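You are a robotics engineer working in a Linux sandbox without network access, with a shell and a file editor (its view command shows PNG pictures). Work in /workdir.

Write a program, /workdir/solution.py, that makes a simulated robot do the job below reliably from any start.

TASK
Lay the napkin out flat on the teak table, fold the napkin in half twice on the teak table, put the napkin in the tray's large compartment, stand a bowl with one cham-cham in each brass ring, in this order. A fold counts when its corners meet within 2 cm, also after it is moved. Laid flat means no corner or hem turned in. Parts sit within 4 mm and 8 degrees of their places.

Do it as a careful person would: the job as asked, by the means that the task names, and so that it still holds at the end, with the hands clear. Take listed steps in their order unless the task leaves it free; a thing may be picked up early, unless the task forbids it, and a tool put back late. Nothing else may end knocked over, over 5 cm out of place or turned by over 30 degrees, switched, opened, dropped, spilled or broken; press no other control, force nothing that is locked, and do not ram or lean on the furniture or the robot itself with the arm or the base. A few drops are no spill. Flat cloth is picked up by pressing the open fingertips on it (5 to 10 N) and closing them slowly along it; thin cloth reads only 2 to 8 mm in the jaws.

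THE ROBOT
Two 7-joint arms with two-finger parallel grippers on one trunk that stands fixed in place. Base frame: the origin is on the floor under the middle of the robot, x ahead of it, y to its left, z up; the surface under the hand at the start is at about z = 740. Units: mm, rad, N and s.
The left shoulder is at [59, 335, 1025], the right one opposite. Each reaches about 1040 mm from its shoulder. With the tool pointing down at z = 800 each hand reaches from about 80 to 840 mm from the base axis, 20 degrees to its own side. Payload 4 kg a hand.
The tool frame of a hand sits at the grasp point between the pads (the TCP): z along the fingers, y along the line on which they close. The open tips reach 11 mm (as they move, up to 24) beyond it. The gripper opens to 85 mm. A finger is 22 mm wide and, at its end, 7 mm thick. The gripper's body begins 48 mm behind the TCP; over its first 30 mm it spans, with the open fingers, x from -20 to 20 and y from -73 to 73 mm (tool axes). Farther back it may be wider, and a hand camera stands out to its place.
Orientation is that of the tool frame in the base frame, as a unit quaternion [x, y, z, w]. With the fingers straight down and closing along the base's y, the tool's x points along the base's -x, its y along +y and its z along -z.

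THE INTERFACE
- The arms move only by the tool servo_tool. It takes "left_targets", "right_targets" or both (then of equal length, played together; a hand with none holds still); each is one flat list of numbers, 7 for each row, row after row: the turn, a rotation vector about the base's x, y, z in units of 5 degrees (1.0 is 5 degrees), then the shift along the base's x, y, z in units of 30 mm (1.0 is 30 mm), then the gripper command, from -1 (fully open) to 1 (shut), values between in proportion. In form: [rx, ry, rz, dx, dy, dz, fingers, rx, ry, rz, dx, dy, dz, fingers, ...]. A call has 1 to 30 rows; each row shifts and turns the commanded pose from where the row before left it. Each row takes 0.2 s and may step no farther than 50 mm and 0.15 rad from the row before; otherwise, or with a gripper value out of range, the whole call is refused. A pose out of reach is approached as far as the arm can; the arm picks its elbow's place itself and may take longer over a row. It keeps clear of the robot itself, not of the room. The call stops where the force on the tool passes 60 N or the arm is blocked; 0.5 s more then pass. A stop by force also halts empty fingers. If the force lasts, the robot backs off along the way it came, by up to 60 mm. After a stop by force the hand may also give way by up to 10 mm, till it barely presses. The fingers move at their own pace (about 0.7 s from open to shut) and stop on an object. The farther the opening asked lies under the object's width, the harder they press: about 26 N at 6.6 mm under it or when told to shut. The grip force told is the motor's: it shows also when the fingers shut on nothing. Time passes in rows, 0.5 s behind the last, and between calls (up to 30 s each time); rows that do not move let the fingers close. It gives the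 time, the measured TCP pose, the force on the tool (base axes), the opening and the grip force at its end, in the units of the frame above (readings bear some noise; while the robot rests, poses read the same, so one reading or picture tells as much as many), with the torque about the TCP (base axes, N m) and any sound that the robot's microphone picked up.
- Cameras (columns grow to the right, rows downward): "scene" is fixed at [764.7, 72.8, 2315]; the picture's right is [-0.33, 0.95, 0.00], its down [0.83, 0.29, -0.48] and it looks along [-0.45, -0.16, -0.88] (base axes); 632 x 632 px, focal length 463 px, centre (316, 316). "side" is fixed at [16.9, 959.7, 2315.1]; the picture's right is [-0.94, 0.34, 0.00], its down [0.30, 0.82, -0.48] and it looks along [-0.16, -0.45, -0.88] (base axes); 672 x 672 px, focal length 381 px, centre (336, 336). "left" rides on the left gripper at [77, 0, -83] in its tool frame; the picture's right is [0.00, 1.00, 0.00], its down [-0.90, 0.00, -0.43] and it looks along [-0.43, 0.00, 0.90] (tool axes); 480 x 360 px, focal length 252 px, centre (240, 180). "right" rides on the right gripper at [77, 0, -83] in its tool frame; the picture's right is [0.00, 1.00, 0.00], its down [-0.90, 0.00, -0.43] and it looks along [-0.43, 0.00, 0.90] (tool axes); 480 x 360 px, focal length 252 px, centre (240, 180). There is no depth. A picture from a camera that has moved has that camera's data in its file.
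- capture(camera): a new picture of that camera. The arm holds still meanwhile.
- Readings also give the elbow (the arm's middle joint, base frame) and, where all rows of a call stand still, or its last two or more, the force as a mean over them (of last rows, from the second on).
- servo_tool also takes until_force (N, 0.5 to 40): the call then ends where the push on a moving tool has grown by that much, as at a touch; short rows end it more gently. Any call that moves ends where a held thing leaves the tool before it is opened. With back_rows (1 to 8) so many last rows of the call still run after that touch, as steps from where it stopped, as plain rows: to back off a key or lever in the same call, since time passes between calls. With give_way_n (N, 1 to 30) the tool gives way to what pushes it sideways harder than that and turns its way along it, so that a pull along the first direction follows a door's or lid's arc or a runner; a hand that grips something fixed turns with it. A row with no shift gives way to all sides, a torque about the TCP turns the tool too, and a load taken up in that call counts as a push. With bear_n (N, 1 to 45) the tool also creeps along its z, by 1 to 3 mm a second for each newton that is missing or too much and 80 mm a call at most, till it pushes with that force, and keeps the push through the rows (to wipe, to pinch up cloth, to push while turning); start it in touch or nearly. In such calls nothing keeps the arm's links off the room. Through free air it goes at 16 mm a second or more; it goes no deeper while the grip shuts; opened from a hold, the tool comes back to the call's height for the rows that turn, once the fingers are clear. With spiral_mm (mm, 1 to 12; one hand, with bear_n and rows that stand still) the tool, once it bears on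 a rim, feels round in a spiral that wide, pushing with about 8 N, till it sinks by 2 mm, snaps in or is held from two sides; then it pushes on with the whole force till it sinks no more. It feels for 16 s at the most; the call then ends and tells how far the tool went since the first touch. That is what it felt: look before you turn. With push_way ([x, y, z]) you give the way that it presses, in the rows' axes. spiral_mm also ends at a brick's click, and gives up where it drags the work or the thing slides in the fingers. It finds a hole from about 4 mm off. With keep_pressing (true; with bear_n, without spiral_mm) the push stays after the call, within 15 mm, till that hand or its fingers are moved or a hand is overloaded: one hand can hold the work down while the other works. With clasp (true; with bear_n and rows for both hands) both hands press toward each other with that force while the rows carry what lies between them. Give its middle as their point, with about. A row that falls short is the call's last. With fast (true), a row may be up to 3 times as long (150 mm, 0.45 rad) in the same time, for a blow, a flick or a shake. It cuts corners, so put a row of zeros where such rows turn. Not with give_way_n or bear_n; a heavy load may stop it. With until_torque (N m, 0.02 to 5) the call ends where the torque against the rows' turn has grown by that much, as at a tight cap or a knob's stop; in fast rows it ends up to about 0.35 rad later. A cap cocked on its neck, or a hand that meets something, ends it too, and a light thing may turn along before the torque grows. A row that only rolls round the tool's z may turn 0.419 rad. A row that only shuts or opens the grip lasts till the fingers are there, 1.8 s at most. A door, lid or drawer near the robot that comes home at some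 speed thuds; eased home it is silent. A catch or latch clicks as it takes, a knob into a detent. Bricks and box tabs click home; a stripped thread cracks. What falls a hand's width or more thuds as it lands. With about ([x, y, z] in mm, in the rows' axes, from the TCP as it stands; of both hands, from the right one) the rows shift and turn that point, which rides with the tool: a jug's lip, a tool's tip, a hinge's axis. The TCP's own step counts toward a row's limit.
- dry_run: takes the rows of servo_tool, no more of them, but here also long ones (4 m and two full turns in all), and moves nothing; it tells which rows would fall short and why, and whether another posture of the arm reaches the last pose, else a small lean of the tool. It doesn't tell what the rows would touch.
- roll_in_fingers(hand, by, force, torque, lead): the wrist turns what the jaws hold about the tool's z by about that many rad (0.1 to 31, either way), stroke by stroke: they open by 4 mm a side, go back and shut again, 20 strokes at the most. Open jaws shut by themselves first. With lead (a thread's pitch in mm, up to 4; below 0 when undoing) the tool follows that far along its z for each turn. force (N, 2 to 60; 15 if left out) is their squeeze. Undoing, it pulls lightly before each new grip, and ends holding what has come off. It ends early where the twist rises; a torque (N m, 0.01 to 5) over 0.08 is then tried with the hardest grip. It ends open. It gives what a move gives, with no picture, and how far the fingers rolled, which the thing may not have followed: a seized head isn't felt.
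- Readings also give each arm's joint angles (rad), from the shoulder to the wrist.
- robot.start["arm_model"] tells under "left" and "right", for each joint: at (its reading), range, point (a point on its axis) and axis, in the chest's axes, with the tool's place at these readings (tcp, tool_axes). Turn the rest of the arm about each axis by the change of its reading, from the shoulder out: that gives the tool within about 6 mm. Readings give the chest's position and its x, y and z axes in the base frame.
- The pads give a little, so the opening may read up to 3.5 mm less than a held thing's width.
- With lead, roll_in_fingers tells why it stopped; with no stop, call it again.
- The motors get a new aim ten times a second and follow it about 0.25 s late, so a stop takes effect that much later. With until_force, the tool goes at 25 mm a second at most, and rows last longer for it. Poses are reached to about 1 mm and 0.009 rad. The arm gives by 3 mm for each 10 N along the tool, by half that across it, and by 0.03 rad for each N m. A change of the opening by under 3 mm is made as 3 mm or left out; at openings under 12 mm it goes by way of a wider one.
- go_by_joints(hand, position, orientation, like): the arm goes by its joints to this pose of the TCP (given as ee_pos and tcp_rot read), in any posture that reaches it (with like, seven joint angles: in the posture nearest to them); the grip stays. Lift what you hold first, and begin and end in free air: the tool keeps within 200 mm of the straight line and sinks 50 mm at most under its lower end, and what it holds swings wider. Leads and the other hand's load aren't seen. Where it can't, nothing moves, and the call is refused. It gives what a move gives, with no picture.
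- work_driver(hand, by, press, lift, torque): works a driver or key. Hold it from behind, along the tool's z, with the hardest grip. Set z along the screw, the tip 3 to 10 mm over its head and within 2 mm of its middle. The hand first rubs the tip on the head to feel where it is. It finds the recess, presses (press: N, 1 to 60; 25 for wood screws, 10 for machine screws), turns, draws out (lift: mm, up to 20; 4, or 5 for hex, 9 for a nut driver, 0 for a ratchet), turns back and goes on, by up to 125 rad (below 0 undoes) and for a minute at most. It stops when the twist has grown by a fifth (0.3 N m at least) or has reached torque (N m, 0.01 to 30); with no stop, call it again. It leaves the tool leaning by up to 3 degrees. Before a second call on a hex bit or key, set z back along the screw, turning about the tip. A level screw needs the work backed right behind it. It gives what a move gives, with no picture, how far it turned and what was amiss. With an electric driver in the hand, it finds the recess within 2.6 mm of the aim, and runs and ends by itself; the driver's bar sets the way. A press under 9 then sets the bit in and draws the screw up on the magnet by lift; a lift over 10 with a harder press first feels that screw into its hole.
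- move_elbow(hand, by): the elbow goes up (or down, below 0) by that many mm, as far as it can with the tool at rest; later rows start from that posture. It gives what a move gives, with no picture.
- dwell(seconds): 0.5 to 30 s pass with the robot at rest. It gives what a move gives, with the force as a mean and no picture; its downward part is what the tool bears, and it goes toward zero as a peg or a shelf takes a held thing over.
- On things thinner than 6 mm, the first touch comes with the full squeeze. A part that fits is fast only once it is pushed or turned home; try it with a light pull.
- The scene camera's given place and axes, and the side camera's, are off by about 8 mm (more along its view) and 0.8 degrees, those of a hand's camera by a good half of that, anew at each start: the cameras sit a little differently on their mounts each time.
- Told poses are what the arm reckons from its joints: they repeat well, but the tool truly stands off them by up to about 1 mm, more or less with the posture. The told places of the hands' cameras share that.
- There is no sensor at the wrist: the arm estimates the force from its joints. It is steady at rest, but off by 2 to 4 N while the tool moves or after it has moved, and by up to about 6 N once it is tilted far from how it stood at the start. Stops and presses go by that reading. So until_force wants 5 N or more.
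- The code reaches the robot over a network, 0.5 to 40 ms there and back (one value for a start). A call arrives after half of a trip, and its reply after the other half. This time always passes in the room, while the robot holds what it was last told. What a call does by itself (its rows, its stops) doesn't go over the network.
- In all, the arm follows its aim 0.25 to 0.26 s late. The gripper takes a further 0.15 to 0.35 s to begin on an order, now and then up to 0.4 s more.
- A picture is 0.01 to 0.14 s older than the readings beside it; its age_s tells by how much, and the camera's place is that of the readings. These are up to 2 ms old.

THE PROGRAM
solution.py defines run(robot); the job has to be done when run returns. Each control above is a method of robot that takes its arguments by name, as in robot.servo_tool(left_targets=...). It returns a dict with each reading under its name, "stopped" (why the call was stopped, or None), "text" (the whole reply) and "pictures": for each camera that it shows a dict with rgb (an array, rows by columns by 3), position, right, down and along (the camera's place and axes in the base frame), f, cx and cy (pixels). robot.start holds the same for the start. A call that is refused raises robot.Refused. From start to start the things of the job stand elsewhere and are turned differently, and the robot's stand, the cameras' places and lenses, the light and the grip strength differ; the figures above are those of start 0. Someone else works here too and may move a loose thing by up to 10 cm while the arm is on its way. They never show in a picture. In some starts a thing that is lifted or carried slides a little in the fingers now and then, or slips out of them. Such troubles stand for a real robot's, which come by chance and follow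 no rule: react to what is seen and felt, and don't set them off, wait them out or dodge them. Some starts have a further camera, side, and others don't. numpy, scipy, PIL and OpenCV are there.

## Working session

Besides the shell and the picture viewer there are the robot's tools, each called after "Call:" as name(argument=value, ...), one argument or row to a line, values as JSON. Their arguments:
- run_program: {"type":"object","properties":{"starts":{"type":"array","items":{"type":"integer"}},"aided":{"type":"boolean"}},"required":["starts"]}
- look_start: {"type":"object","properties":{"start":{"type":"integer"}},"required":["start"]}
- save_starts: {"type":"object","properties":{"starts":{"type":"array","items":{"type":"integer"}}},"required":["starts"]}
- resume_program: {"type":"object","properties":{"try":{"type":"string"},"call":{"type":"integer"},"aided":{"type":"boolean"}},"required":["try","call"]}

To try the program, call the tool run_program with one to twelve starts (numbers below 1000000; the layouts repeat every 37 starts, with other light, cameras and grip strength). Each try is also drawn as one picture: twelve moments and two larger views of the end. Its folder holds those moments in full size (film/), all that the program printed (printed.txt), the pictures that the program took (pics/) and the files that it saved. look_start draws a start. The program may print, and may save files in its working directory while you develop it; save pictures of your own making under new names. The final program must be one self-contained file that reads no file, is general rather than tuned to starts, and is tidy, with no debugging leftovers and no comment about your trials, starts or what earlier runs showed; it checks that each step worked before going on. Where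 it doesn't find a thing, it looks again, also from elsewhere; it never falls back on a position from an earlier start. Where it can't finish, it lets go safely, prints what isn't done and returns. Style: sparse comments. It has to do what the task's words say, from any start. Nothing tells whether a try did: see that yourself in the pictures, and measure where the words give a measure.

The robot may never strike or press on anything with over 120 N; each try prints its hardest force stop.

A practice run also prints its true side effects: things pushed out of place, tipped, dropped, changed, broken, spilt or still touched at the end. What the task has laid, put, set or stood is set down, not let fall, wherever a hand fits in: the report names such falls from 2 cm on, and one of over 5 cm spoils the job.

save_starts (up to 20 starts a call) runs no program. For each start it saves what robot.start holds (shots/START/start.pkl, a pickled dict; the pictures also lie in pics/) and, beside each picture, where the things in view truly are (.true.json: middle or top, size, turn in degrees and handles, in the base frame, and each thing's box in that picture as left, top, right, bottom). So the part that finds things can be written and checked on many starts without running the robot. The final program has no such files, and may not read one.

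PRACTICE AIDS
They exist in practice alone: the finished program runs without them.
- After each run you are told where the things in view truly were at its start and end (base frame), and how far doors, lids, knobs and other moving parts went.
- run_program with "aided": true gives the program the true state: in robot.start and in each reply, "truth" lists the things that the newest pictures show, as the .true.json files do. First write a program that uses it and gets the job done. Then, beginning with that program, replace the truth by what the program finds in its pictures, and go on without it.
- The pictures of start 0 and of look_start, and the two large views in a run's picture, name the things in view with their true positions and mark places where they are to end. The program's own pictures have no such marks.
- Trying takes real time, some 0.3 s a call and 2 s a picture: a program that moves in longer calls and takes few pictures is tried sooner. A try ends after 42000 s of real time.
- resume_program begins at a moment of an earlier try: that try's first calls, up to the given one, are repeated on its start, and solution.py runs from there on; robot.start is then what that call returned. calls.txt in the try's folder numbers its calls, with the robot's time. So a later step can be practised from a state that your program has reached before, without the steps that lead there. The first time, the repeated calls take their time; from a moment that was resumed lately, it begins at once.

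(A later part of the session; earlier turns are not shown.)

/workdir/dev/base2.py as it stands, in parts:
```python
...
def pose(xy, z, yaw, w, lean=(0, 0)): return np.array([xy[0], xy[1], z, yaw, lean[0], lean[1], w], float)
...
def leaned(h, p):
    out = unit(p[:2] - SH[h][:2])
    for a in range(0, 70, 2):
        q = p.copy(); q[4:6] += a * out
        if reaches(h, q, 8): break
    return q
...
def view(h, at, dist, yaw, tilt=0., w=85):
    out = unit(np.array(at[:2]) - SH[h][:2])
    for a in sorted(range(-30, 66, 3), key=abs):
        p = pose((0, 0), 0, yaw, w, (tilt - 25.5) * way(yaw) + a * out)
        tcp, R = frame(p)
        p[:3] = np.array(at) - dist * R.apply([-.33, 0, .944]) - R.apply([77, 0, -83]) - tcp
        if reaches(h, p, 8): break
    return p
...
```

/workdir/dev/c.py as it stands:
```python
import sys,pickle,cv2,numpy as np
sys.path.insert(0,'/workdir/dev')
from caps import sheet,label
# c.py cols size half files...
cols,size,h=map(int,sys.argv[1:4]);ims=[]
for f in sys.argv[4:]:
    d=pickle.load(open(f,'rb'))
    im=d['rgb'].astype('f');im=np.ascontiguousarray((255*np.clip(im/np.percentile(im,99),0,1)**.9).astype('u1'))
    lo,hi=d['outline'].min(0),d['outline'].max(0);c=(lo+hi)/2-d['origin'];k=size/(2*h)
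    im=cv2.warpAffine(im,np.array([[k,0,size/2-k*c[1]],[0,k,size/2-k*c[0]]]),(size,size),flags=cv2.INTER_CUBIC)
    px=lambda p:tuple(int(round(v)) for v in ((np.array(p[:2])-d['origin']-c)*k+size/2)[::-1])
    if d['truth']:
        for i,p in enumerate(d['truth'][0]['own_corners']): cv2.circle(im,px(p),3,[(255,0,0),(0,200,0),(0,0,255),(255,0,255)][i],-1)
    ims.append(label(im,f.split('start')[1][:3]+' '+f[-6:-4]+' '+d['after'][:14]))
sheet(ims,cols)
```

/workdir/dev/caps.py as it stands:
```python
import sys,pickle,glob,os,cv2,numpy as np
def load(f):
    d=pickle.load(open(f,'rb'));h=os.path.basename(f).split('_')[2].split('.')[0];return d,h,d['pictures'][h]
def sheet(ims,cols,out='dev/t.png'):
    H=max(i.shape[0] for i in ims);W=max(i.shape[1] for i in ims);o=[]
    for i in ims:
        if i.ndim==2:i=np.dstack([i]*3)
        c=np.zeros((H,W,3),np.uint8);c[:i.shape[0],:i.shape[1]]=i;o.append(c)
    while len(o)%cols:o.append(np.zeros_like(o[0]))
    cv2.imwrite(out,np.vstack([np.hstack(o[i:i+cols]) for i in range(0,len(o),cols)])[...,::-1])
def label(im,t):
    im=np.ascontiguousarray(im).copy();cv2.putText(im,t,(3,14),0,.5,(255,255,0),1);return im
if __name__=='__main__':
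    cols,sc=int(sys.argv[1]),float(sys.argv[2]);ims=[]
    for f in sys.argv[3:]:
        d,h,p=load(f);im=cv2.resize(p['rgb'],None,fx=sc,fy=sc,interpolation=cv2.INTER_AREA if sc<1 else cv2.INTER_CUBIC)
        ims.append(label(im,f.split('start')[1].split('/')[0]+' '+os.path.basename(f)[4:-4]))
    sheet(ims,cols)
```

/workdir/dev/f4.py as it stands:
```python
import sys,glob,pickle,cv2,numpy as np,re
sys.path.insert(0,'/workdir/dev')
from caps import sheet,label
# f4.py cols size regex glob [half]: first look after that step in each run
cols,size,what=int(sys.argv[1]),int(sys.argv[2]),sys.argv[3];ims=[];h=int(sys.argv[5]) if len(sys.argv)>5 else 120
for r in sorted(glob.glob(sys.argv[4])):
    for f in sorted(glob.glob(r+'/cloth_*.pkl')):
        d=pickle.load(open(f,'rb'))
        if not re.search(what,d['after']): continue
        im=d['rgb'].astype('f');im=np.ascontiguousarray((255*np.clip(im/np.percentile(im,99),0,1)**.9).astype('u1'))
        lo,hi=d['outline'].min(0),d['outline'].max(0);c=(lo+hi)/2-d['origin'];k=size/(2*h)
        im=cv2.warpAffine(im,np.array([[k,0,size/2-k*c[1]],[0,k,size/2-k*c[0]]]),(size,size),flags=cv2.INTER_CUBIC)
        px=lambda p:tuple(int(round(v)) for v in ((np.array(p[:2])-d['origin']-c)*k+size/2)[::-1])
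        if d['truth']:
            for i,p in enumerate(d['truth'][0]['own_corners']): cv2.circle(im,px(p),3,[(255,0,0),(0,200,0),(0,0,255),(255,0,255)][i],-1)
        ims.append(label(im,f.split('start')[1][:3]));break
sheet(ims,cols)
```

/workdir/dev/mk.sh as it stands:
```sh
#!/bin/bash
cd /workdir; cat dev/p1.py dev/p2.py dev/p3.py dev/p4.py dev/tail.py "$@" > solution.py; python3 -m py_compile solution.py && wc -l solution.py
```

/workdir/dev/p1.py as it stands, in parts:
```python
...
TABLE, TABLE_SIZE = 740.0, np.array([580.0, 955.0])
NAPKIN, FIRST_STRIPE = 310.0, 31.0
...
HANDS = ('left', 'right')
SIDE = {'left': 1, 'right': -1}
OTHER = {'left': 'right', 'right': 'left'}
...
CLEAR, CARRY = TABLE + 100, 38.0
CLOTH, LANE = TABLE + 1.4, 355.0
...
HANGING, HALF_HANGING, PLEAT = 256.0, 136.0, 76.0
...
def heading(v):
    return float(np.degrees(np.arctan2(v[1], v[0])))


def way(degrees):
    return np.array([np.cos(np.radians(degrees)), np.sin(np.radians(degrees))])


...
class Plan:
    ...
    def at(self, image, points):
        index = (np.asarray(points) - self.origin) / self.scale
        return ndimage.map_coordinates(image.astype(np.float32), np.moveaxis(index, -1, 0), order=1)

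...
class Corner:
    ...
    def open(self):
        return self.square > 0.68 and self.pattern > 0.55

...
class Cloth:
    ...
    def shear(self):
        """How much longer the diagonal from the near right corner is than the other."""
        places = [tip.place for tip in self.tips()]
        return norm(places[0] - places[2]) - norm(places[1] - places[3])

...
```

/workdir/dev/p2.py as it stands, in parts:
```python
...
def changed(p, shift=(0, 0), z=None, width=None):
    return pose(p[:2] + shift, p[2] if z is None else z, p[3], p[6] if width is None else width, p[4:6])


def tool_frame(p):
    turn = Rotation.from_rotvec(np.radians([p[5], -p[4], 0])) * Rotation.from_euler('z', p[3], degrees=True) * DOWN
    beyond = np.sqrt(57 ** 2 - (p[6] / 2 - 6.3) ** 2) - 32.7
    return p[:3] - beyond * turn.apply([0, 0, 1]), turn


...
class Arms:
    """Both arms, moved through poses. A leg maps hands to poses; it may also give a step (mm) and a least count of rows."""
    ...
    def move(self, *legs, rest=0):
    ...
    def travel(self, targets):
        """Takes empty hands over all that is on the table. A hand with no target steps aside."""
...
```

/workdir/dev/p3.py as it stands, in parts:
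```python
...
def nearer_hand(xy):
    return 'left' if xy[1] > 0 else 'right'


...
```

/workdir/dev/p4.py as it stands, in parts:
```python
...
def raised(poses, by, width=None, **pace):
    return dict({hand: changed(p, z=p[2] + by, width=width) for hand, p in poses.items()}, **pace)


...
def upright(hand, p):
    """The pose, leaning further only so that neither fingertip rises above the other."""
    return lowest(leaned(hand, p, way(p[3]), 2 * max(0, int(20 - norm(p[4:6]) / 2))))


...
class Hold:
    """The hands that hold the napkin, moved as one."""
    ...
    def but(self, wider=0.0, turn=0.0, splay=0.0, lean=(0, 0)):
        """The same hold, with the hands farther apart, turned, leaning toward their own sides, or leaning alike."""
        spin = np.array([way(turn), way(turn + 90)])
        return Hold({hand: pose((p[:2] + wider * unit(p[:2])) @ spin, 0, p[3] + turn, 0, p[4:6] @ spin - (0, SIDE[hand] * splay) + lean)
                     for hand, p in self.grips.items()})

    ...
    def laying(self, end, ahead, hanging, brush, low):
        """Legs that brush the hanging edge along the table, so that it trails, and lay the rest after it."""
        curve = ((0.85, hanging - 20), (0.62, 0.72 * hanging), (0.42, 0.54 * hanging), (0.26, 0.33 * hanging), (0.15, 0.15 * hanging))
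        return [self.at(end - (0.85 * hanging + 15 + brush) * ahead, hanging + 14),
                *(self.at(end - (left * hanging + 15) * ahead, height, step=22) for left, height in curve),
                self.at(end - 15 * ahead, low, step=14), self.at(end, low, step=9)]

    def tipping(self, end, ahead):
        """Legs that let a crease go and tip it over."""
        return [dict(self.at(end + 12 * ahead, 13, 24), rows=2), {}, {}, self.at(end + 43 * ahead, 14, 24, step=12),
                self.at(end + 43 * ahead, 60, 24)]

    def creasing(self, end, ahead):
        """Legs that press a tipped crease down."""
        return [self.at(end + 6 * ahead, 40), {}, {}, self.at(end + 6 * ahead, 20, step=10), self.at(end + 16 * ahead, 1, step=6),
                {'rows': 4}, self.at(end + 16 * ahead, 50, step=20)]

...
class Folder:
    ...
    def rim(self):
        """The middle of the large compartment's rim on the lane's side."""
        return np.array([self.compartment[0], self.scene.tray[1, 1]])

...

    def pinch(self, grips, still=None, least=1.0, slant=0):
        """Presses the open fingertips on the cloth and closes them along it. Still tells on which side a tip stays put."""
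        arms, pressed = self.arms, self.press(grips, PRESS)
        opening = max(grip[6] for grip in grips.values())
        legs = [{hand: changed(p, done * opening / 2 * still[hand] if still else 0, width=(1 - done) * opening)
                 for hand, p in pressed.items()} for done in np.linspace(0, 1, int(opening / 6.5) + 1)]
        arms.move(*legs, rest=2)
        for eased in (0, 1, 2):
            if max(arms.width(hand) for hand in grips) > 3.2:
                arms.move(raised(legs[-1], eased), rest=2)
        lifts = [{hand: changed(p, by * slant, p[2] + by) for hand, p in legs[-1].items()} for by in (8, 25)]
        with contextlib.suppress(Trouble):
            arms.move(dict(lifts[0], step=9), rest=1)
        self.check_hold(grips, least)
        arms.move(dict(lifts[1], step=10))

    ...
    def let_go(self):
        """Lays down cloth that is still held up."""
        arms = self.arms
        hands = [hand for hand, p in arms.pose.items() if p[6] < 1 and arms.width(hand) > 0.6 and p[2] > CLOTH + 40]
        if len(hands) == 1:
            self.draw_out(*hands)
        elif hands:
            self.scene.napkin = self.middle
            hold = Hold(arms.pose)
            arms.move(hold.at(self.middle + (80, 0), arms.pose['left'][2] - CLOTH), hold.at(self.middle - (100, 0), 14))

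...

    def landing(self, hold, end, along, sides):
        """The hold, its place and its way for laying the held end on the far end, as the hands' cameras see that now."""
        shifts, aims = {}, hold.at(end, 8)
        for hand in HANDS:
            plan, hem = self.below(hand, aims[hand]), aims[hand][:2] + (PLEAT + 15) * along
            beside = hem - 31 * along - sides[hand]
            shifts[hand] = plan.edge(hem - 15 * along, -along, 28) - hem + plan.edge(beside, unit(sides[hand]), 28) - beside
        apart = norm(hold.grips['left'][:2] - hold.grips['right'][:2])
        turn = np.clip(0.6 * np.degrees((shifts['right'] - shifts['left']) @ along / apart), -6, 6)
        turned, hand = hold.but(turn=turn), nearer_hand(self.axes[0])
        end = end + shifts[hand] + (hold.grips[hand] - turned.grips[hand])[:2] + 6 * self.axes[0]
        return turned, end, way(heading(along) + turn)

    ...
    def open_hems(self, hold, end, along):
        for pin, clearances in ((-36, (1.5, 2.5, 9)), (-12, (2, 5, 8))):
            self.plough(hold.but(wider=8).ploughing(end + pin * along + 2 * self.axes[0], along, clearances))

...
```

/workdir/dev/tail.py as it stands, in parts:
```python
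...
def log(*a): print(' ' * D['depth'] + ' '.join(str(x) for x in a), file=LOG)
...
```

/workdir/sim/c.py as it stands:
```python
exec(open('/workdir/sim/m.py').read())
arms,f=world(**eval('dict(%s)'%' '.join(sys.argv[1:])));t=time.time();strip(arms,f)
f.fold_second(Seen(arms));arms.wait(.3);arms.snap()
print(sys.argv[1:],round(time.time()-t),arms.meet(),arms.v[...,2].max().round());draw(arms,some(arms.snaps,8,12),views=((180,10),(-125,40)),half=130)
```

```bash
cd /workdir; cat dev/t29.py; grep -A18 'def fold_first' dev/p4_100.py; grep -A18 'def fold_first' runs/104_start814/solution.py; for s in 853 857 872; do grep -B3 -A3 'meet the other' runs/107_start$s/calls.txt | cut -c1-300 | head -3; done
```

```text
exec(open('/workdir/dev/t17.py').read().split('_fold=Folder.fold')[0])
np.set_printoptions(precision=0,suppress=True)
tables=set()
for k in range(37):
    d=json.load(open(glob.glob(f'/workdir/shots/{k}/pics/*scene*.true.json')[0]));d=d if isinstance(d,list) else d['things']
    tables|={tuple((t.get('centre') or t.get('top'))[:2]) for t in d if t['name']=='teak table'}
class P:
    def edge(s,p,*a): return p
for c,sh in itertools.product(sorted(tables),(-1,1)):
    Rect.shear=lambda s:sh
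    c=np.array(c);arms=FakeArms();sc=Scene(arms);sc.table=c+np.outer((-.5,.5),TABLE_SIZE);sc.tray=c+(-100,-308)+np.outer((-.5,.5),TRAY_SIZE);sc.plate=c+(60,-203+343+70);sc.bowls=[c+(-200,-203+370+38)]
    arms.wall=sc.table[1,0]+5;f=Folder(sc,None);f.centred=lambda h,g:g;f.below=lambda *a:P();o=[];flat=Rect(f.middle,155,155);f.stretch=lambda half,xy,h:by_corners(114)
    for name,job in dict(f1=lambda:f.fold_first(flat),f2=lambda:f.fold_second(Rect(sc.napkin,158,80)),al=lambda:f.align(Rect(sc.napkin,80,80)),sm=lambda:f.smooth(Rect(sc.napkin,80,80)),st=lambda:f.stow(Rect(sc.napkin,80,80)),sm2=lambda:f.smooth(Rect(sc.napkin,80,80))).items():
        arms.travel({h:view(h,np.array([f.middle[0],f.lane+95*sd,TABLE]),340,90*sd) for h,sd in SIDE.items()});arms.reset()
        try: job();o.append(f'{name} l{arms.lean:.0f}/{arms.low:.0f} g{arms.gap:.0f}'+(f' STEP{arms.step:.0f}' if arms.step>49.5 else '')+(f' FAR{arms.bad:.0f}' if arms.bad>726 else ''))
        except Exception as t: o.append(name+' X '+str(t)[-24:])
    print(c,sh,'|'.join(o))
    def fold_first(self, cloth):
        """Lifts the napkin by its middle and lays the halves down together, so that the upper one stands out at the near end."""
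        near_right, far_right, far_left, near_left = cloth.quadrangle()
        along, far = unit(far_right + far_left - near_right - near_left), nearer_hand(cloth.centre)
        spots = {OTHER[far]: (near_right + near_left) / 2 + 15 * along, far: (far_right + far_left) / 2 - 15 * along}
        lean = np.clip((spots[far][0] - 630) / 7, 0, 14) * along
        grips = {hand: self.grip(hand, spot, heading(along) + 180 * SIDE[hand], PINCH, lean) for hand, spot in spots.items()}
        self.hover(grips, splay=10)
        grips = {hand: self.centred(hand, grip) for hand, grip in grips.items()}
        hold, ahead = Hold(grips), way(-90 if cloth.shear() < 0 else 90)
        end = np.array([max(self.front, 320) + NAPKIN / 2, self.rim[1] + 164]) + 86 * ahead
        splay = np.clip(max(abs(end[1]), abs(hold.centre[1])) / 10 - 12, 12, 24)
        lift, hold = hold.but(splay=splay).at(hold.centre, HALF_HANGING + 28, step=20), hold.but(turn=-heading(along), splay=splay)
        start, *legs = hold.laying(end, ahead, HALF_HANGING, 95, 13)
        self.pinch(grips)
        self.folded, self.scene.napkin, self.axes = True, end - 60 * ahead, np.array([-ahead, way(0)])
        self.arms.move(lift, dict(raised({hand: start[hand] for hand in HANDS}, 14), step=20), {'rows': 4}, start, *legs)
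        self.arms.move(*hold.tipping(end, ahead))
        if self.CREASE:
    def fold_first(self, cloth):
        """Lifts the napkin by its middle and lays the halves down together, so that the upper one stands out at the near end."""
        near_right, far_right, far_left, near_left = cloth.quadrangle()
        along, far = unit(far_right + far_left - near_right - near_left), nearer_hand(cloth.centre)
        spots = {OTHER[far]: (near_right + near_left) / 2 + 15 * along, far: (far_right + far_left) / 2 - 15 * along}
        grips = {hand: self.grip(hand, spot, heading(along) + 180 * SIDE[hand], PINCH) for hand, spot in spots.items()}
        self.hover(grips, splay=10)
        grips = {hand: self.centred(hand, grip) for hand, grip in grips.items()}
        hold, ahead = Hold(grips), way(-90 if cloth.shear() < 0 else 90)
        end = np.array([max(self.front, 320) + NAPKIN / 2, self.rim[1] + 164]) + 86 * ahead
        splay = np.clip(max(abs(end[1]), abs(hold.centre[1])) / 10 - 12, 12, 24)
        lift, hold = hold.but(splay=splay).at(hold.centre, HALF_HANGING + 28, step=20), hold.but(turn=-heading(along), splay=splay)
        start, *legs = hold.laying(end, ahead, HALF_HANGING, 95, 13)
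        self.pinch(grips)
        self.folded, self.scene.napkin, self.axes = True, end - 60 * ahead, np.array([-ahead, way(0)])
        self.arms.move(lift, dict(raised({hand: start[hand] for hand in HANDS}, 14), step=20), {'rows': 4}, start, *legs)
        self.arms.move(*hold.tipping(end, ahead))
        self.arms.move(*hold.creasing(end, ahead))
```

```bash
cd /workdir; python3 dev/f4.py 5 300 fold_second 'runs/107_*' 110
```

```text
(no output)
```

View /workdir/dev/t.png

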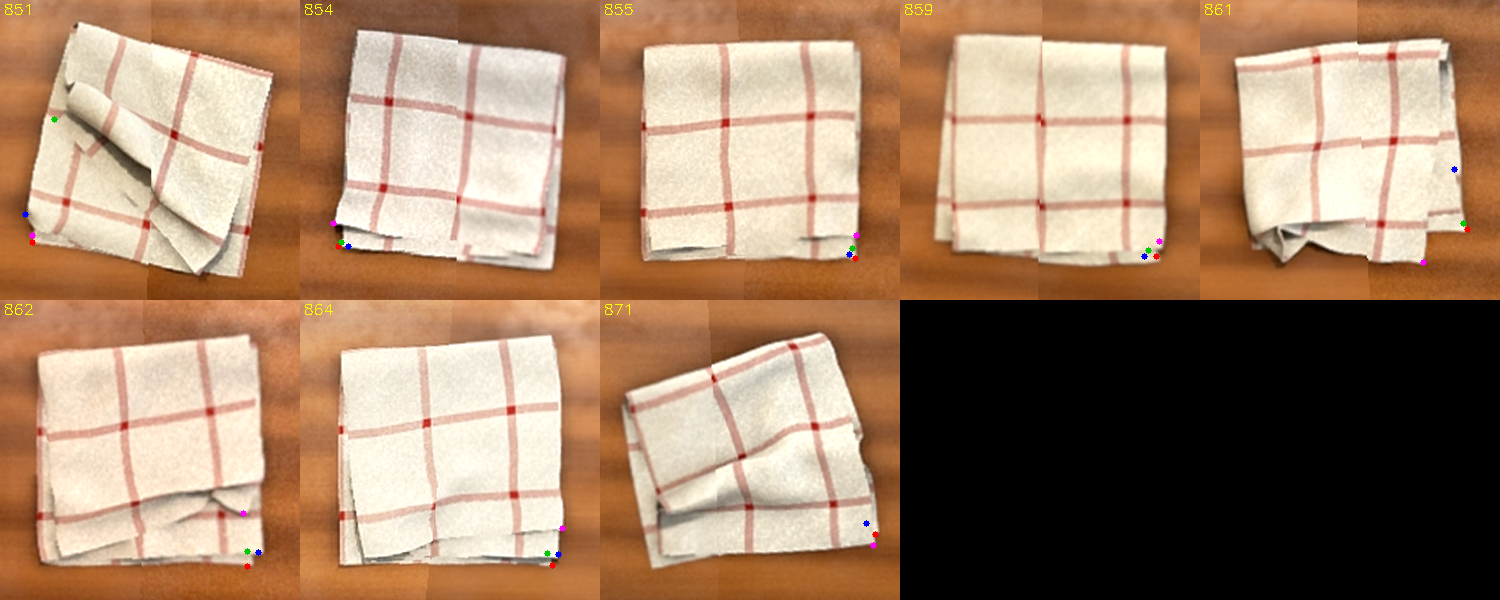

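```bash
cd /workdir; for f in dev/p4_089.py dev/p4_093.py dev/p4_095.py dev/p4_100.py; do echo $f; grep -E 'Lifts the napkin by its middle|shear\(\)' $f | cut -c1-170; done; for r in 089 095 104; do echo == $r; for d in runs/${r}_*; do s=${d##*start}; echo "$s L$((s%37)) meet:$(grep -c 'meet the other' $d/log.txt) $(grep -h ORDER $d/log.txt | head -1 | tr -d ' ') $(grep -hE 'RESULT strip' $d/log.txt | head -1 | sed 's/  */ /g' | cut -c14-58) | $(grep -hE 'STAGE freed' $d/log.txt | head -1| sed 's/  */ /g' | cut -c13-60) | $(grep -hE 'RESULT second' $d/log.txt | head -1| sed 's/  */ /g' | cut -c14-70)"; done; done
```

```text
dev/p4_089.py
        """Lifts the napkin by its middle, so that the halves hang together, and lays them down toward the tray."""
dev/p4_093.py
        """Lifts the napkin by its middle and lays the halves down together, so that the lower one stands out at the near end."""
        hold, ahead = Hold(grips), way(-90 if cloth.shear() > 0 else 90)
dev/p4_095.py
        """Lifts the napkin by its middle and lays the halves down together, so that the upper one stands out at the near end."""
        hold, ahead = Hold(grips), way(-90 if cloth.shear() < 0 else 90)
dev/p4_100.py
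        """Lifts the napkin by its middle and lays the halves down together, so that the upper one stands out at the near end."""
        hold, ahead = Hold(grips), way(-90 if cloth.shear() < 0 else 90)
== 089
740 L0 meet:0 ORDER[2,1,0,3] near top-bottom [3. 8. 0.] far [ 4. 13. 0.] l |  |  short [9. 2.] rect [166. 170.] max 56 u [ 6. -1. 1. -11.
742 L2 meet:0 ORDER[0,3,2,1] near top-bottom [13. 17. 0.] far [ 9. 4. -2.] |  |  short [33. 0.] rect [157. 166.] max 38 u [-31. -4. 4. 3.
743 L3 meet:0 ORDER[3,2,1,0] near top-bottom [-7. 10. 0.] far [-9. 6. 0.]  |  |  short [ 0. 44.] rect [148. 167.] max 75 u [-28. -33. 33.
744 L4 meet:0 ORDER[3,2,1,0] near top-bottom [-1. 13. 0.] far [-3. 1. 2.]  |  |  short [0. 0.] rect [158. 162.] max 100 u [-36. 2. -2. -2
746 L6 meet:0 ORDER[3,2,1,0] near top-bottom [-6. 2. 1.] far [-10. 1. 0.]  |  |  short [2. 0.] rect [164. 166.] max 122 u [-48. -1. 1. -1
747 L7 meet:0 ORDER[3,2,1,0] near top-bottom [-4. 14. 0.] far [-7. -1. 1.] |  |  short [23. 26.] rect [161. 163.] max 46 u [-21. 2. -2. -
750 L10 meet:0 ORDER[0,3,2,1] near top-bottom [16. 15. 0.] far [11. 3. 4.]  |  |  short [0. 0.] rect [153. 165.] max 85 u [-11. 2. -2. -4.
753 L13 meet:0 ORDER[3,2,1,0] near top-bottom [-7. 12. 0.] far [-10. 8. 0.] |  |  short [0. 0.] rect [159. 177.] max 70 u [-24. 5. -5. -11
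761 L21 meet:0 ORDER[0,3,2,1] near top-bottom [13. 16. 0.] far [ 9. 17. 3.] |  | 
762 L22 meet:0 ORDER[0,3,2,1] near top-bottom [ -6. -33. 0.] far [-5. 14. - |  |  short [0. 4.] rect [157. 171.] max 85 u [ 22. -18. 18. 7
763 L23 meet:0   |  | 
770 L30 meet:0 ORDER[3,2,1,0] near top-bottom [-11. 3. 1.] far [-14. 2. 2.] |  | 
== 095
777 L0 meet:0 ORDER[3,2,1,0]shear-1 crease True u 1 B-A [0 1 1] C-D [ 5 -9 1] len |  max 87 A [ -1 -78] B [ 0 -78] D [-5 9] z [6 7 2 |  max 16 A [5 7] B [9 5] D [-6 6] z [4 1 2 1] short [10 0]
779 L2 meet:0 ORDER[1,0,3,2]shear-3 crease True u 1 B-A [9 4 0] C-D [-4 -6 12] le |  max 72 A [ -6 -66] B [ 7 -63] D [6 5] z [ 6 6 1 |  max 17 A [ 6 -8] B [12 -6] D [4 2] z [12 13 7 1] short [
780 L3 meet:0   |  | 
783 L6 meet:0 ORDER[3,2,1,0]shear-13 crease True u 1 B-A [ 5 -6 1] C-D [ 1 -9 1] l |  max 104 A [-24 -91] B [ 3 -82] D [-1 10] z [4 6 |  max 95 A [-36 -77] B [6 6] D [-2 10] z [13 1 1 1] short 
788 L11 meet:0 ORDER[3,2,1,0]shear-20 crease False u 1 B-A [11 -7 0] C-D [ 6 -11 0] |  max 88 A [-13 -75] B [ 4 -71] D [-6 13] z [5 6  |  max 91 A [-38 -74] B [9 1] D [-6 9] z [18 15 1 1] short 
790 L13 meet:0 ORDER[3,2,1,0]shear-12 crease False u 1 B-A [ 1 -10 1] C-D [ 8 -13 0 |  max 88 A [ 1 -65] B [ 5 -64] D [-11 21] z [15 1 |  max 41 A [20 23] B [22 -2] D [-17 15] z [1 1 1 1] short 
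792 L15 meet:0 ORDER[3,2,1,0]shear-17 crease False u 1 B-A [11 -3 0] C-D [ 2 -6 1]  |  max 99 A [-21 -91] B [ -1 -88] D [-2 6] z [7 5  |  max 107 A [-23 -99] B [-3 6] D [-2 6] z [8 7 2 1] short 
797 L20 meet:0   |  | 
798 L21 meet:0 ORDER[3,0,1,2]shear13 crease False u -1 B-A [ 4 -13 0] C-D [ 14 -11 |  max 89 A [ -1 -69] B [ 6 -74] D [-14 12] z [13  |  max 40 A [ 11 -19] B [ 3 11] D [-12 13] z [5 1 1 2] shor
799 L22 meet:0 ORDER[1,0,3,2]shear-6 crease True u 1 B-A [-24 -28 6] C-D [ 42 -36  |  | 
800 L23 meet:0 ORDER[3,2,1,0]shear-9 crease False u 1 B-A [-21 -21 0] C-D [ 15 -25 |  | 
801 L24 meet:0 ORDER[3,0,1,2]shear4 crease True u -1 B-A [15 -1 0] C-D [5 5 1] le |  max 96 A [-18 -94] B [ 0 -80] D [-3 -5] z [7 5  |  max 22 A [-14 13] B [ 2 12] D [-3 -2] z [13 1 4 1] short
== 104
814 L0 meet:0 ORDER[3,2,1,0]shear-20 u 1 B-A [15 -3 0] C-D [ 1 -6 2] len 311 316 r |  max 107 A [-24 -97] B [ -1 -102] D [0 5] z [11  |  max 43 A [ 1 -19] B [17 20] D [0 5] z [4 1 3 1] short [1
815 L1 meet:0 ORDER[3,0,1,2]shear14 u -1 B-A [17 -2 0] C-D [1 0 1] len 312 311 re |  max 84 A [-39 -69] B [ -4 -53] D [2 1] z [26 24 |  max 36 A [-20 31] B [-3 22] D [1 2] z [1 2 2 1] short [1
816 L2 meet:0 ORDER[3,0,1,2]shear8 u -1 B-A [ 2 -7 1] C-D [ 6 -10 0] len 313 316 |  max 112 A [ -4 -102] B [ 7 -95] D [-5 10] z [6  |  max 103 A [-38 -87] B [5 0] D [-5 10] z [3 8 2 1] short 
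817 L3 meet:0 ORDER[3,0,1,2]shear7 u -1 B-A [ 1 -9 0] C-D [17 -9 0] len 314 315  |  max 83 A [ 5 -71] B [ 13 -70] D [-15 7] z [14 1 |  max 18 A [ 0 10] B [ 0 14] D [-16 9] z [6 1 1 1] short [
824 L10 meet:0 ORDER[3,2,1,0]shear-12 u 1 B-A [ 8 -2 0] C-D [ 0 -2 1] len 313 313 r |  max 68 A [-12 -62] B [ 6 -64] D [2 2] z [16 16  |  max 21 A [-1 10] B [ 9 19] D [2 2] z [5 3 2 1] short [15
825 L11 meet:0 ORDER[3,2,1,0]shear-15 u 1 B-A [12 -1 0] C-D [ 6 -8 2] len 310 317 r |  max 96 A [-36 -77] B [-12 -79] D [-3 8] z [32 9 |  max 45 A [-21 18] B [-9 30] D [-1 4] z [18 33 1 1] short
827 L13 meet:0 ORDER[1,0,3,2]shear-4 u 1 B-A [ 1 -11 0] C-D [ 14 -10 3] len 311 31 |  max 79 A [ -3 -46] B [ 12 -64] D [-14 10] z [16 |  max 33 A [ 7 -15] B [4 9] D [-13 11] z [11 10 10 4] shor
830 L16 meet:0   |  | 
835 L21 meet:0 ORDER[3,0,1,2]shear12 u -1 B-A [ 4 -15 0] C-D [ 20 -12 1] len 314 3 |  max 99 A [-11 -86] B [ 5 -82] D [-22 12] z [5 6 |  max 41 A [ 9 -9] B [12 12] D [-26 11] z [7 1 1 1] short 
836 L22 meet:0 ORDER[1,2,3,0]shear-8 u 1 B-A [20 -1 3] C-D [ 2 -4 10] len 313 317  |  max 81 A [-39 -63] B [-10 -56] D [-1 4] z [25 3 |  max 25 A [-20 15] B [ 1 21] D [-5 2] z [5 1 1 1] short [
837 L23 meet:0   |  | 
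842 L28 meet:0 ORDER[3,0,1,2]shear6 u -1 B-A [ 0 -26 0] C-D [ 44 -21 -6] len 314  |  | 
```

```bash
cd /workdir
cat > dev/x47.py <<'E'
def rows_of(arms, legs):
    rows = {}
    for hand in HANDS:
        frames = [tool_frame(p) for p in [arms.pose[hand]] + [leg[hand] for leg in legs]]
        rows[hand + '_targets'] = [float(v) for (a, t), (b, u) in zip(frames, frames[1:]) for v in (*(u * t.inv()).as_rotvec(degrees=True) / 5, *(b - a) / 30, 1)]
    return rows
def trial(robot):
    arms = Arms(robot); first = True
    for cx, cy in ((533, -242), (583, -142), (633, -142), (733, -142), (483, -92), (683, -92), (683, 208), (683, 308)):
        front = max(cx - 290 + 35, min(300, cx + 290 - 470)); centre = np.array([front + 155 + 10, cy - 18]); far = nearer_hand(centre)
        grips = {OTHER[far]: upright(OTHER[far], pose(centre - (142, 0), CLOTH, 180 * SIDE[OTHER[far]], 46)), far: upright(far, pose(centre + (142, 0), CLOTH, 180 * SIDE[far], 46))}
        arms.travel({h: view(h, np.array([centre[0], centre[1] + 95 * sd, TABLE]), 340, 90 * sd) for h, sd in SIDE.items()})
        arms.travel({hand: leaned(hand, changed(grip, z=CLEAR) - (0, 0, 0, 0, 0, SIDE[hand] * 10, 0)) for hand, grip in grips.items()})
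        for sign in (1, -1):
            out = []
            for air, splay, back in ((12, 6, 7), (16, 6, 7), (22, 6, 7), (22, 10, 4), (22, 14, 0), (24, 14, -8), (28, 14, -14)):
                try:
                    hold, ahead = Hold(grips), way(90 * sign)
                    end = np.array([max(front, 320) + NAPKIN / 2, cy - 203 + 164]) + 86 * ahead
                    high, low = hold.but(splay=air), hold.but(splay=splay, lean=-(splay + back) * ahead)
                    a, b = high.laying(end, ahead, HALF_HANGING, 95, 3), low.laying(end, ahead, HALF_HANGING, 95, 3)
                    mix = [{h: x[h] + w * (y[h] - x[h]) for h in HANDS} for x, y, w in zip(a, b, (0, 0, 0.3, 0.6, 0.9, 1, 1, 1))]
                    legs = [grips, raised(grips, 25), high.at(hold.centre, HALF_HANGING + 28), *mix, low.at(end + 43 * ahead, 14), low.at(end + 43 * ahead, 60)]
                    rep = robot.r.dry_run(**rows_of(arms, legs))
                    if first: log(rep); first = False
                    out.append(rep['text'][:330] if 'short' in rep['text'] else 'ok')
                except Trouble as t: out.append('T')
            log('DRY', cx, cy, sign)
            for o in out: log('   DRY>', o.replace('\n', ' / '))
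E
dev/mk.sh dev/x47.py
```

```text
1663 solution.py
```

Call:
run_program(
  starts=[22],
  aided=true,
)

```text
start 22: the program ran to its end; ended at 55 s after 128 calls; force stops 0; side effects: none; picture: runs/108_start22/film.png
truly, at the start (base frame, mm): napkin middle [686.0, -104.0, 767.0], its own corners [[774.0, -157.0, 741.0], [722.0, -62.0, 740.0], [677.0, -6.0, 741.0], [586.0, -186.0, 748.0]], 24% lying open; teak table top [733.0, -142.0, 740.0], turned 90.0 degrees; tray's large compartment top [684.0, -450.0, 744.0], turned 90.0 degrees; steel katori bowl middle [515.0, 267.0, 754.0], turned -65.0 degrees; coconut cham-cham middle [675.0, 169.0, 755.0], turned -162.0 degrees; steel katori bowl middle [504.0, 80.0, 754.0], turned 83.0 degrees; coconut cham-cham middle [692.0, 117.0, 755.0], turned -162.0 degrees; teal tray middle [633.0, -450.0, 749.0], turned -90.0 degrees; sweets plate middle [684.0, 143.0, 748.0], turned 108.0 degrees
truly, at the end (base frame, mm): napkin middle [686.0, -104.0, 767.0], its own corners [[774.0, -157.0, 741.0], [722.0, -62.0, 740.0], [677.0, -6.0, 741.0], [586.0, -186.0, 748.0]], 24% lying open; teak table top [733.0, -142.0, 740.0], turned 90.0 degrees; tray's large compartment top [684.0, -450.0, 744.0], turned 90.0 degrees; steel katori bowl middle [515.0, 267.0, 754.0], turned -65.0 degrees; coconut cham-cham middle [675.0, 169.0, 755.0], turned -162.0 degrees; steel katori bowl middle [504.0, 80.0, 754.0], turned 83.0 degrees; coconut cham-cham middle [692.0, 117.0, 755.0], turned -162.0 degrees; chrome bezel middle [765.0, 422.0, 743.0], turned -90.0 degrees; sweets plate middle [684.0, 143.0, 748.0], turned 108.0 degrees; stove knob middle [855.0, 425.0, 751.0], turned -55.0 degrees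; large brass crown middle [655.0, 455.0, 747.0], turned -90.0 degrees; blue spill dish middle [802.0, 550.0, 747.0], turned -90.0 degrees; burner body middle [655.0, 575.0, 754.0], turned -90.0 degrees; stove leaflet middle [963.0, 680.0, 887.0], turned -90.0 degrees
```

```bash
cd /workdir; grep -v '^#' runs/108*/log.txt | head -12 | cut -c1-600
```

```text
{'stopped': None, 'text': 'every row is in reach', 'every row is in reach': '', 'truth': [{'name': 'napkin', 'centre': [686.0, -104.0, 767.0], 'corners': [[573.0, -93.0, 752.0], [586.0, -186.0, 748.0], [774.0, -157.0, 741.0], [741.0, -38.0, 741.0]], 'top_z': 818.0, 'own_corners': [[774.0, -157.0, 741.0], [722.0, -62.0, 740.0], [677.0, -6.0, 741.0], [586.0, -186.0, 748.0]], 'lies_open': 0.24}, {'name': 'teak table', 'top': [733.0, -142.0, 740.0], 'size': [955.0, 580.0], 'yaw': 90.0}, {'name': "tray's large compartment", 'top': [684.0, -450.0, 744.0], 'size': [202.0, 200.0], 'yaw': 90.0}, {'name
DRY 533 -242 1
   DRY> ok
   DRY> ok
   DRY> ok
   DRY> ok
   DRY> ok
   DRY> ok
   DRY> ok
DRY 533 -242 -1
   DRY> ok
   DRY> ok
```

```bash
cd /workdir; grep 'DRY' runs/108*/log.txt | sed 's/ *DRY> //' | cut -c1-150 | awk '/^DRY/{printf "\n%s: ",$0;next}{printf "%s | ",$0}' | cut -c1-700
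```

```text
DRY 533 -242 1: ok | ok | ok | ok | ok | ok | ok | 
DRY 533 -242 -1: ok | ok | ok | left hand would fall short: row 10, 11 (row 10: the arm would meet the other arm; short by 10.0 mm and 0.175 rad; another posture of the arm reaches t | ok | ok | ok | 
DRY 583 -142 1: ok | ok | ok | ok | ok | ok | ok | 
DRY 583 -142 -1: ok | ok | ok | ok | ok | ok | ok | 
DRY 633 -142 1: ok | ok | ok | ok | ok | ok | ok | 
DRY 633 -142 -1: ok | ok | ok | ok | ok | ok | ok | 
DRY 733 -142 1: left hand would fall short: row 2 (row 2: the arm would meet the other arm; short by 12.0 mm and 0.0 rad; another posture of the arm reaches the last  | left hand would fall short: row 2 (row 2: the arm would meet the other arm; short by 12.0 mm and 0.0 rad; another posture of the arm reaches the last  | left hand would fall short: row 2 (row 2: the arm would meet the other arm; short by 12.0 mm and 0.0 rad; another posture of the arm reaches the last  | left hand would fall short: row 2 (row 2: the arm would meet the other arm; short by 12.0 mm and 0.0 rad; another posture of the arm reaches the last  | left hand would fall short: row 2 (row 2: the arm would meet the other a
DRY 733 -142 -1: left hand would fall short: row 2 (row 2: the arm would meet the other arm; short by 12.0 mm and 0.0 rad; no clear posture reaches the last pose from  | left hand would fall short: row 2 (row 2: the arm would meet the other arm; short by 12.0 mm and 0.0 rad; no clear posture reaches the last pose from  | left hand would fall short: row 2 (row 2: the arm would meet the other arm; short by 12.0 mm and 0.0 rad; no clear posture reaches the last pose from  | left hand would fall short: row 2 (row 2: the arm would meet the other arm; short by 12.0 mm and 0.0 rad; no clear posture reaches the last pose from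  | left hand would fall short: row 2 (row 2: the arm would meet the other 
DRY 483 -92 1: ok | ok | ok | ok | ok | ok | ok | 
DRY 483 -92 -1: ok | ok | ok | ok | ok | ok | ok | 
DRY 683 -92 1: ok | ok | ok | ok | ok | ok | ok | 
DRY 683 -92 -1: ok | ok | ok | ok | ok | ok | ok | 
DRY 683 208 1: ok | ok | ok | ok | ok | ok | ok | 
DRY 683 208 -1: ok | ok | ok | ok | ok | ok | ok | 
DRY 683 308 1: ok | ok | ok | ok | ok | ok | ok | 
DRY 683 308 -1: ok | ok | ok | ok | ok | ok | ok | 
```

```bash
cd /workdir; python3 - <<'E'
s=open('dev/p4.py').read()
def rep(a,b):
    global s
    assert s.count(a)==1,(a,s.count(a)); s=s.replace(a,b)
a=s.index("        hold, ahead = Hold(grips), way(-90 if cloth.shear() < 0"); b=s.index("    def landing(")
s=s[:a]+'''        hold, ahead = Hold(grips), way(-90 if cloth.shear() > 0 else 90)
        end = np.array([max(self.front, 320) + NAPKIN / 2, self.rim[1] + 164]) + 86 * ahead
        splay = np.clip(abs(end[1]) / 20 - 4, 6, 11)
        apart = hold.but(splay=np.clip(max(abs(hold.centre[1]), abs(end[1] - 86 * ahead[1])) / 10, 12, 24))
        trailing = hold.but(turn=-heading(along), splay=splay, lean=-(splay + 7) * ahead)
        courses = [hold.laying(end - 4 * ahead, ahead, HALF_HANGING, 95, 3) for hold in (apart.but(turn=-heading(along)), trailing)]
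        legs = [dict(first, **{hand: first[hand] + done * (second - first[hand]) for hand in HANDS for second in [last[hand]]})
                for first, last, done in zip(*courses, (0, 0, 0.4, 0.8, 1, 1, 1, 1))]
        self.pinch(grips, lift=12)
        self.folded, self.scene.napkin, self.axes = True, end - 60 * ahead, np.array([-ahead, way(0)])
        self.arms.move(apart.at(hold.centre, 35, step=12), apart.at(hold.centre, HALF_HANGING + 28, step=20),
                       raised({hand: legs[0][hand] for hand in HANDS}, 14, step=20), {'rows': 4}, *legs)
        self.arms.move(trailing.at(end, 12, step=6), *trailing.tipping(end, ahead))
        self.arms.move(*trailing.creasing(end, ahead))

'''+s[b:]
rep("for hand in HANDS for second in [last[hand]]})","for hand in HANDS})"); rep("done * (second - first[hand])","done * (last[hand] - first[hand])")
rep("so that the upper one stands out","so that the lower one stands out")
rep("least=1.0, slant=0):","least=1.0, slant=0, lift=25):"); rep("for by in (8, 25)]","for by in (8, lift)]")
rep("(PLEAT + 15) * along","(PLEAT + 9) * along"); rep("hem - 31 * along","hem - 25 * along"); rep("hem - 15 * along","hem - 9 * along")
rep("""            hold = Hold(arms.pose)
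            arms.move(hold.at(self.middle + (80, 0), arms.pose['left'][2] - CLOTH), hold.at(self.middle - (100, 0), 14))""",
"""            hold = Hold(arms.pose).but(splay=5)
            arms.move(hold.at(self.middle + (40, 0), arms.pose['left'][2] - CLOTH), hold.at(self.middle - (60, 0), 14))""")
rep("((-36, (1.5, 2.5, 9))","((-40, (1.5, 2.5, 8))")
open('dev/p4.py','w').write(s)
s=open('dev/x41.py').read()
rep("if cloth.shear() < 0 else","if cloth.shear() > 0 else")
open('dev/x41.py','w').write(s)
E
dev/mk.sh dev/x41.py; python3 dev/c.py 6 250 200 runs/107_start873/cloth_*.pkl; ls runs/107_start873/cloth_* | wc -l
```

```text
1694 solution.py
13
```

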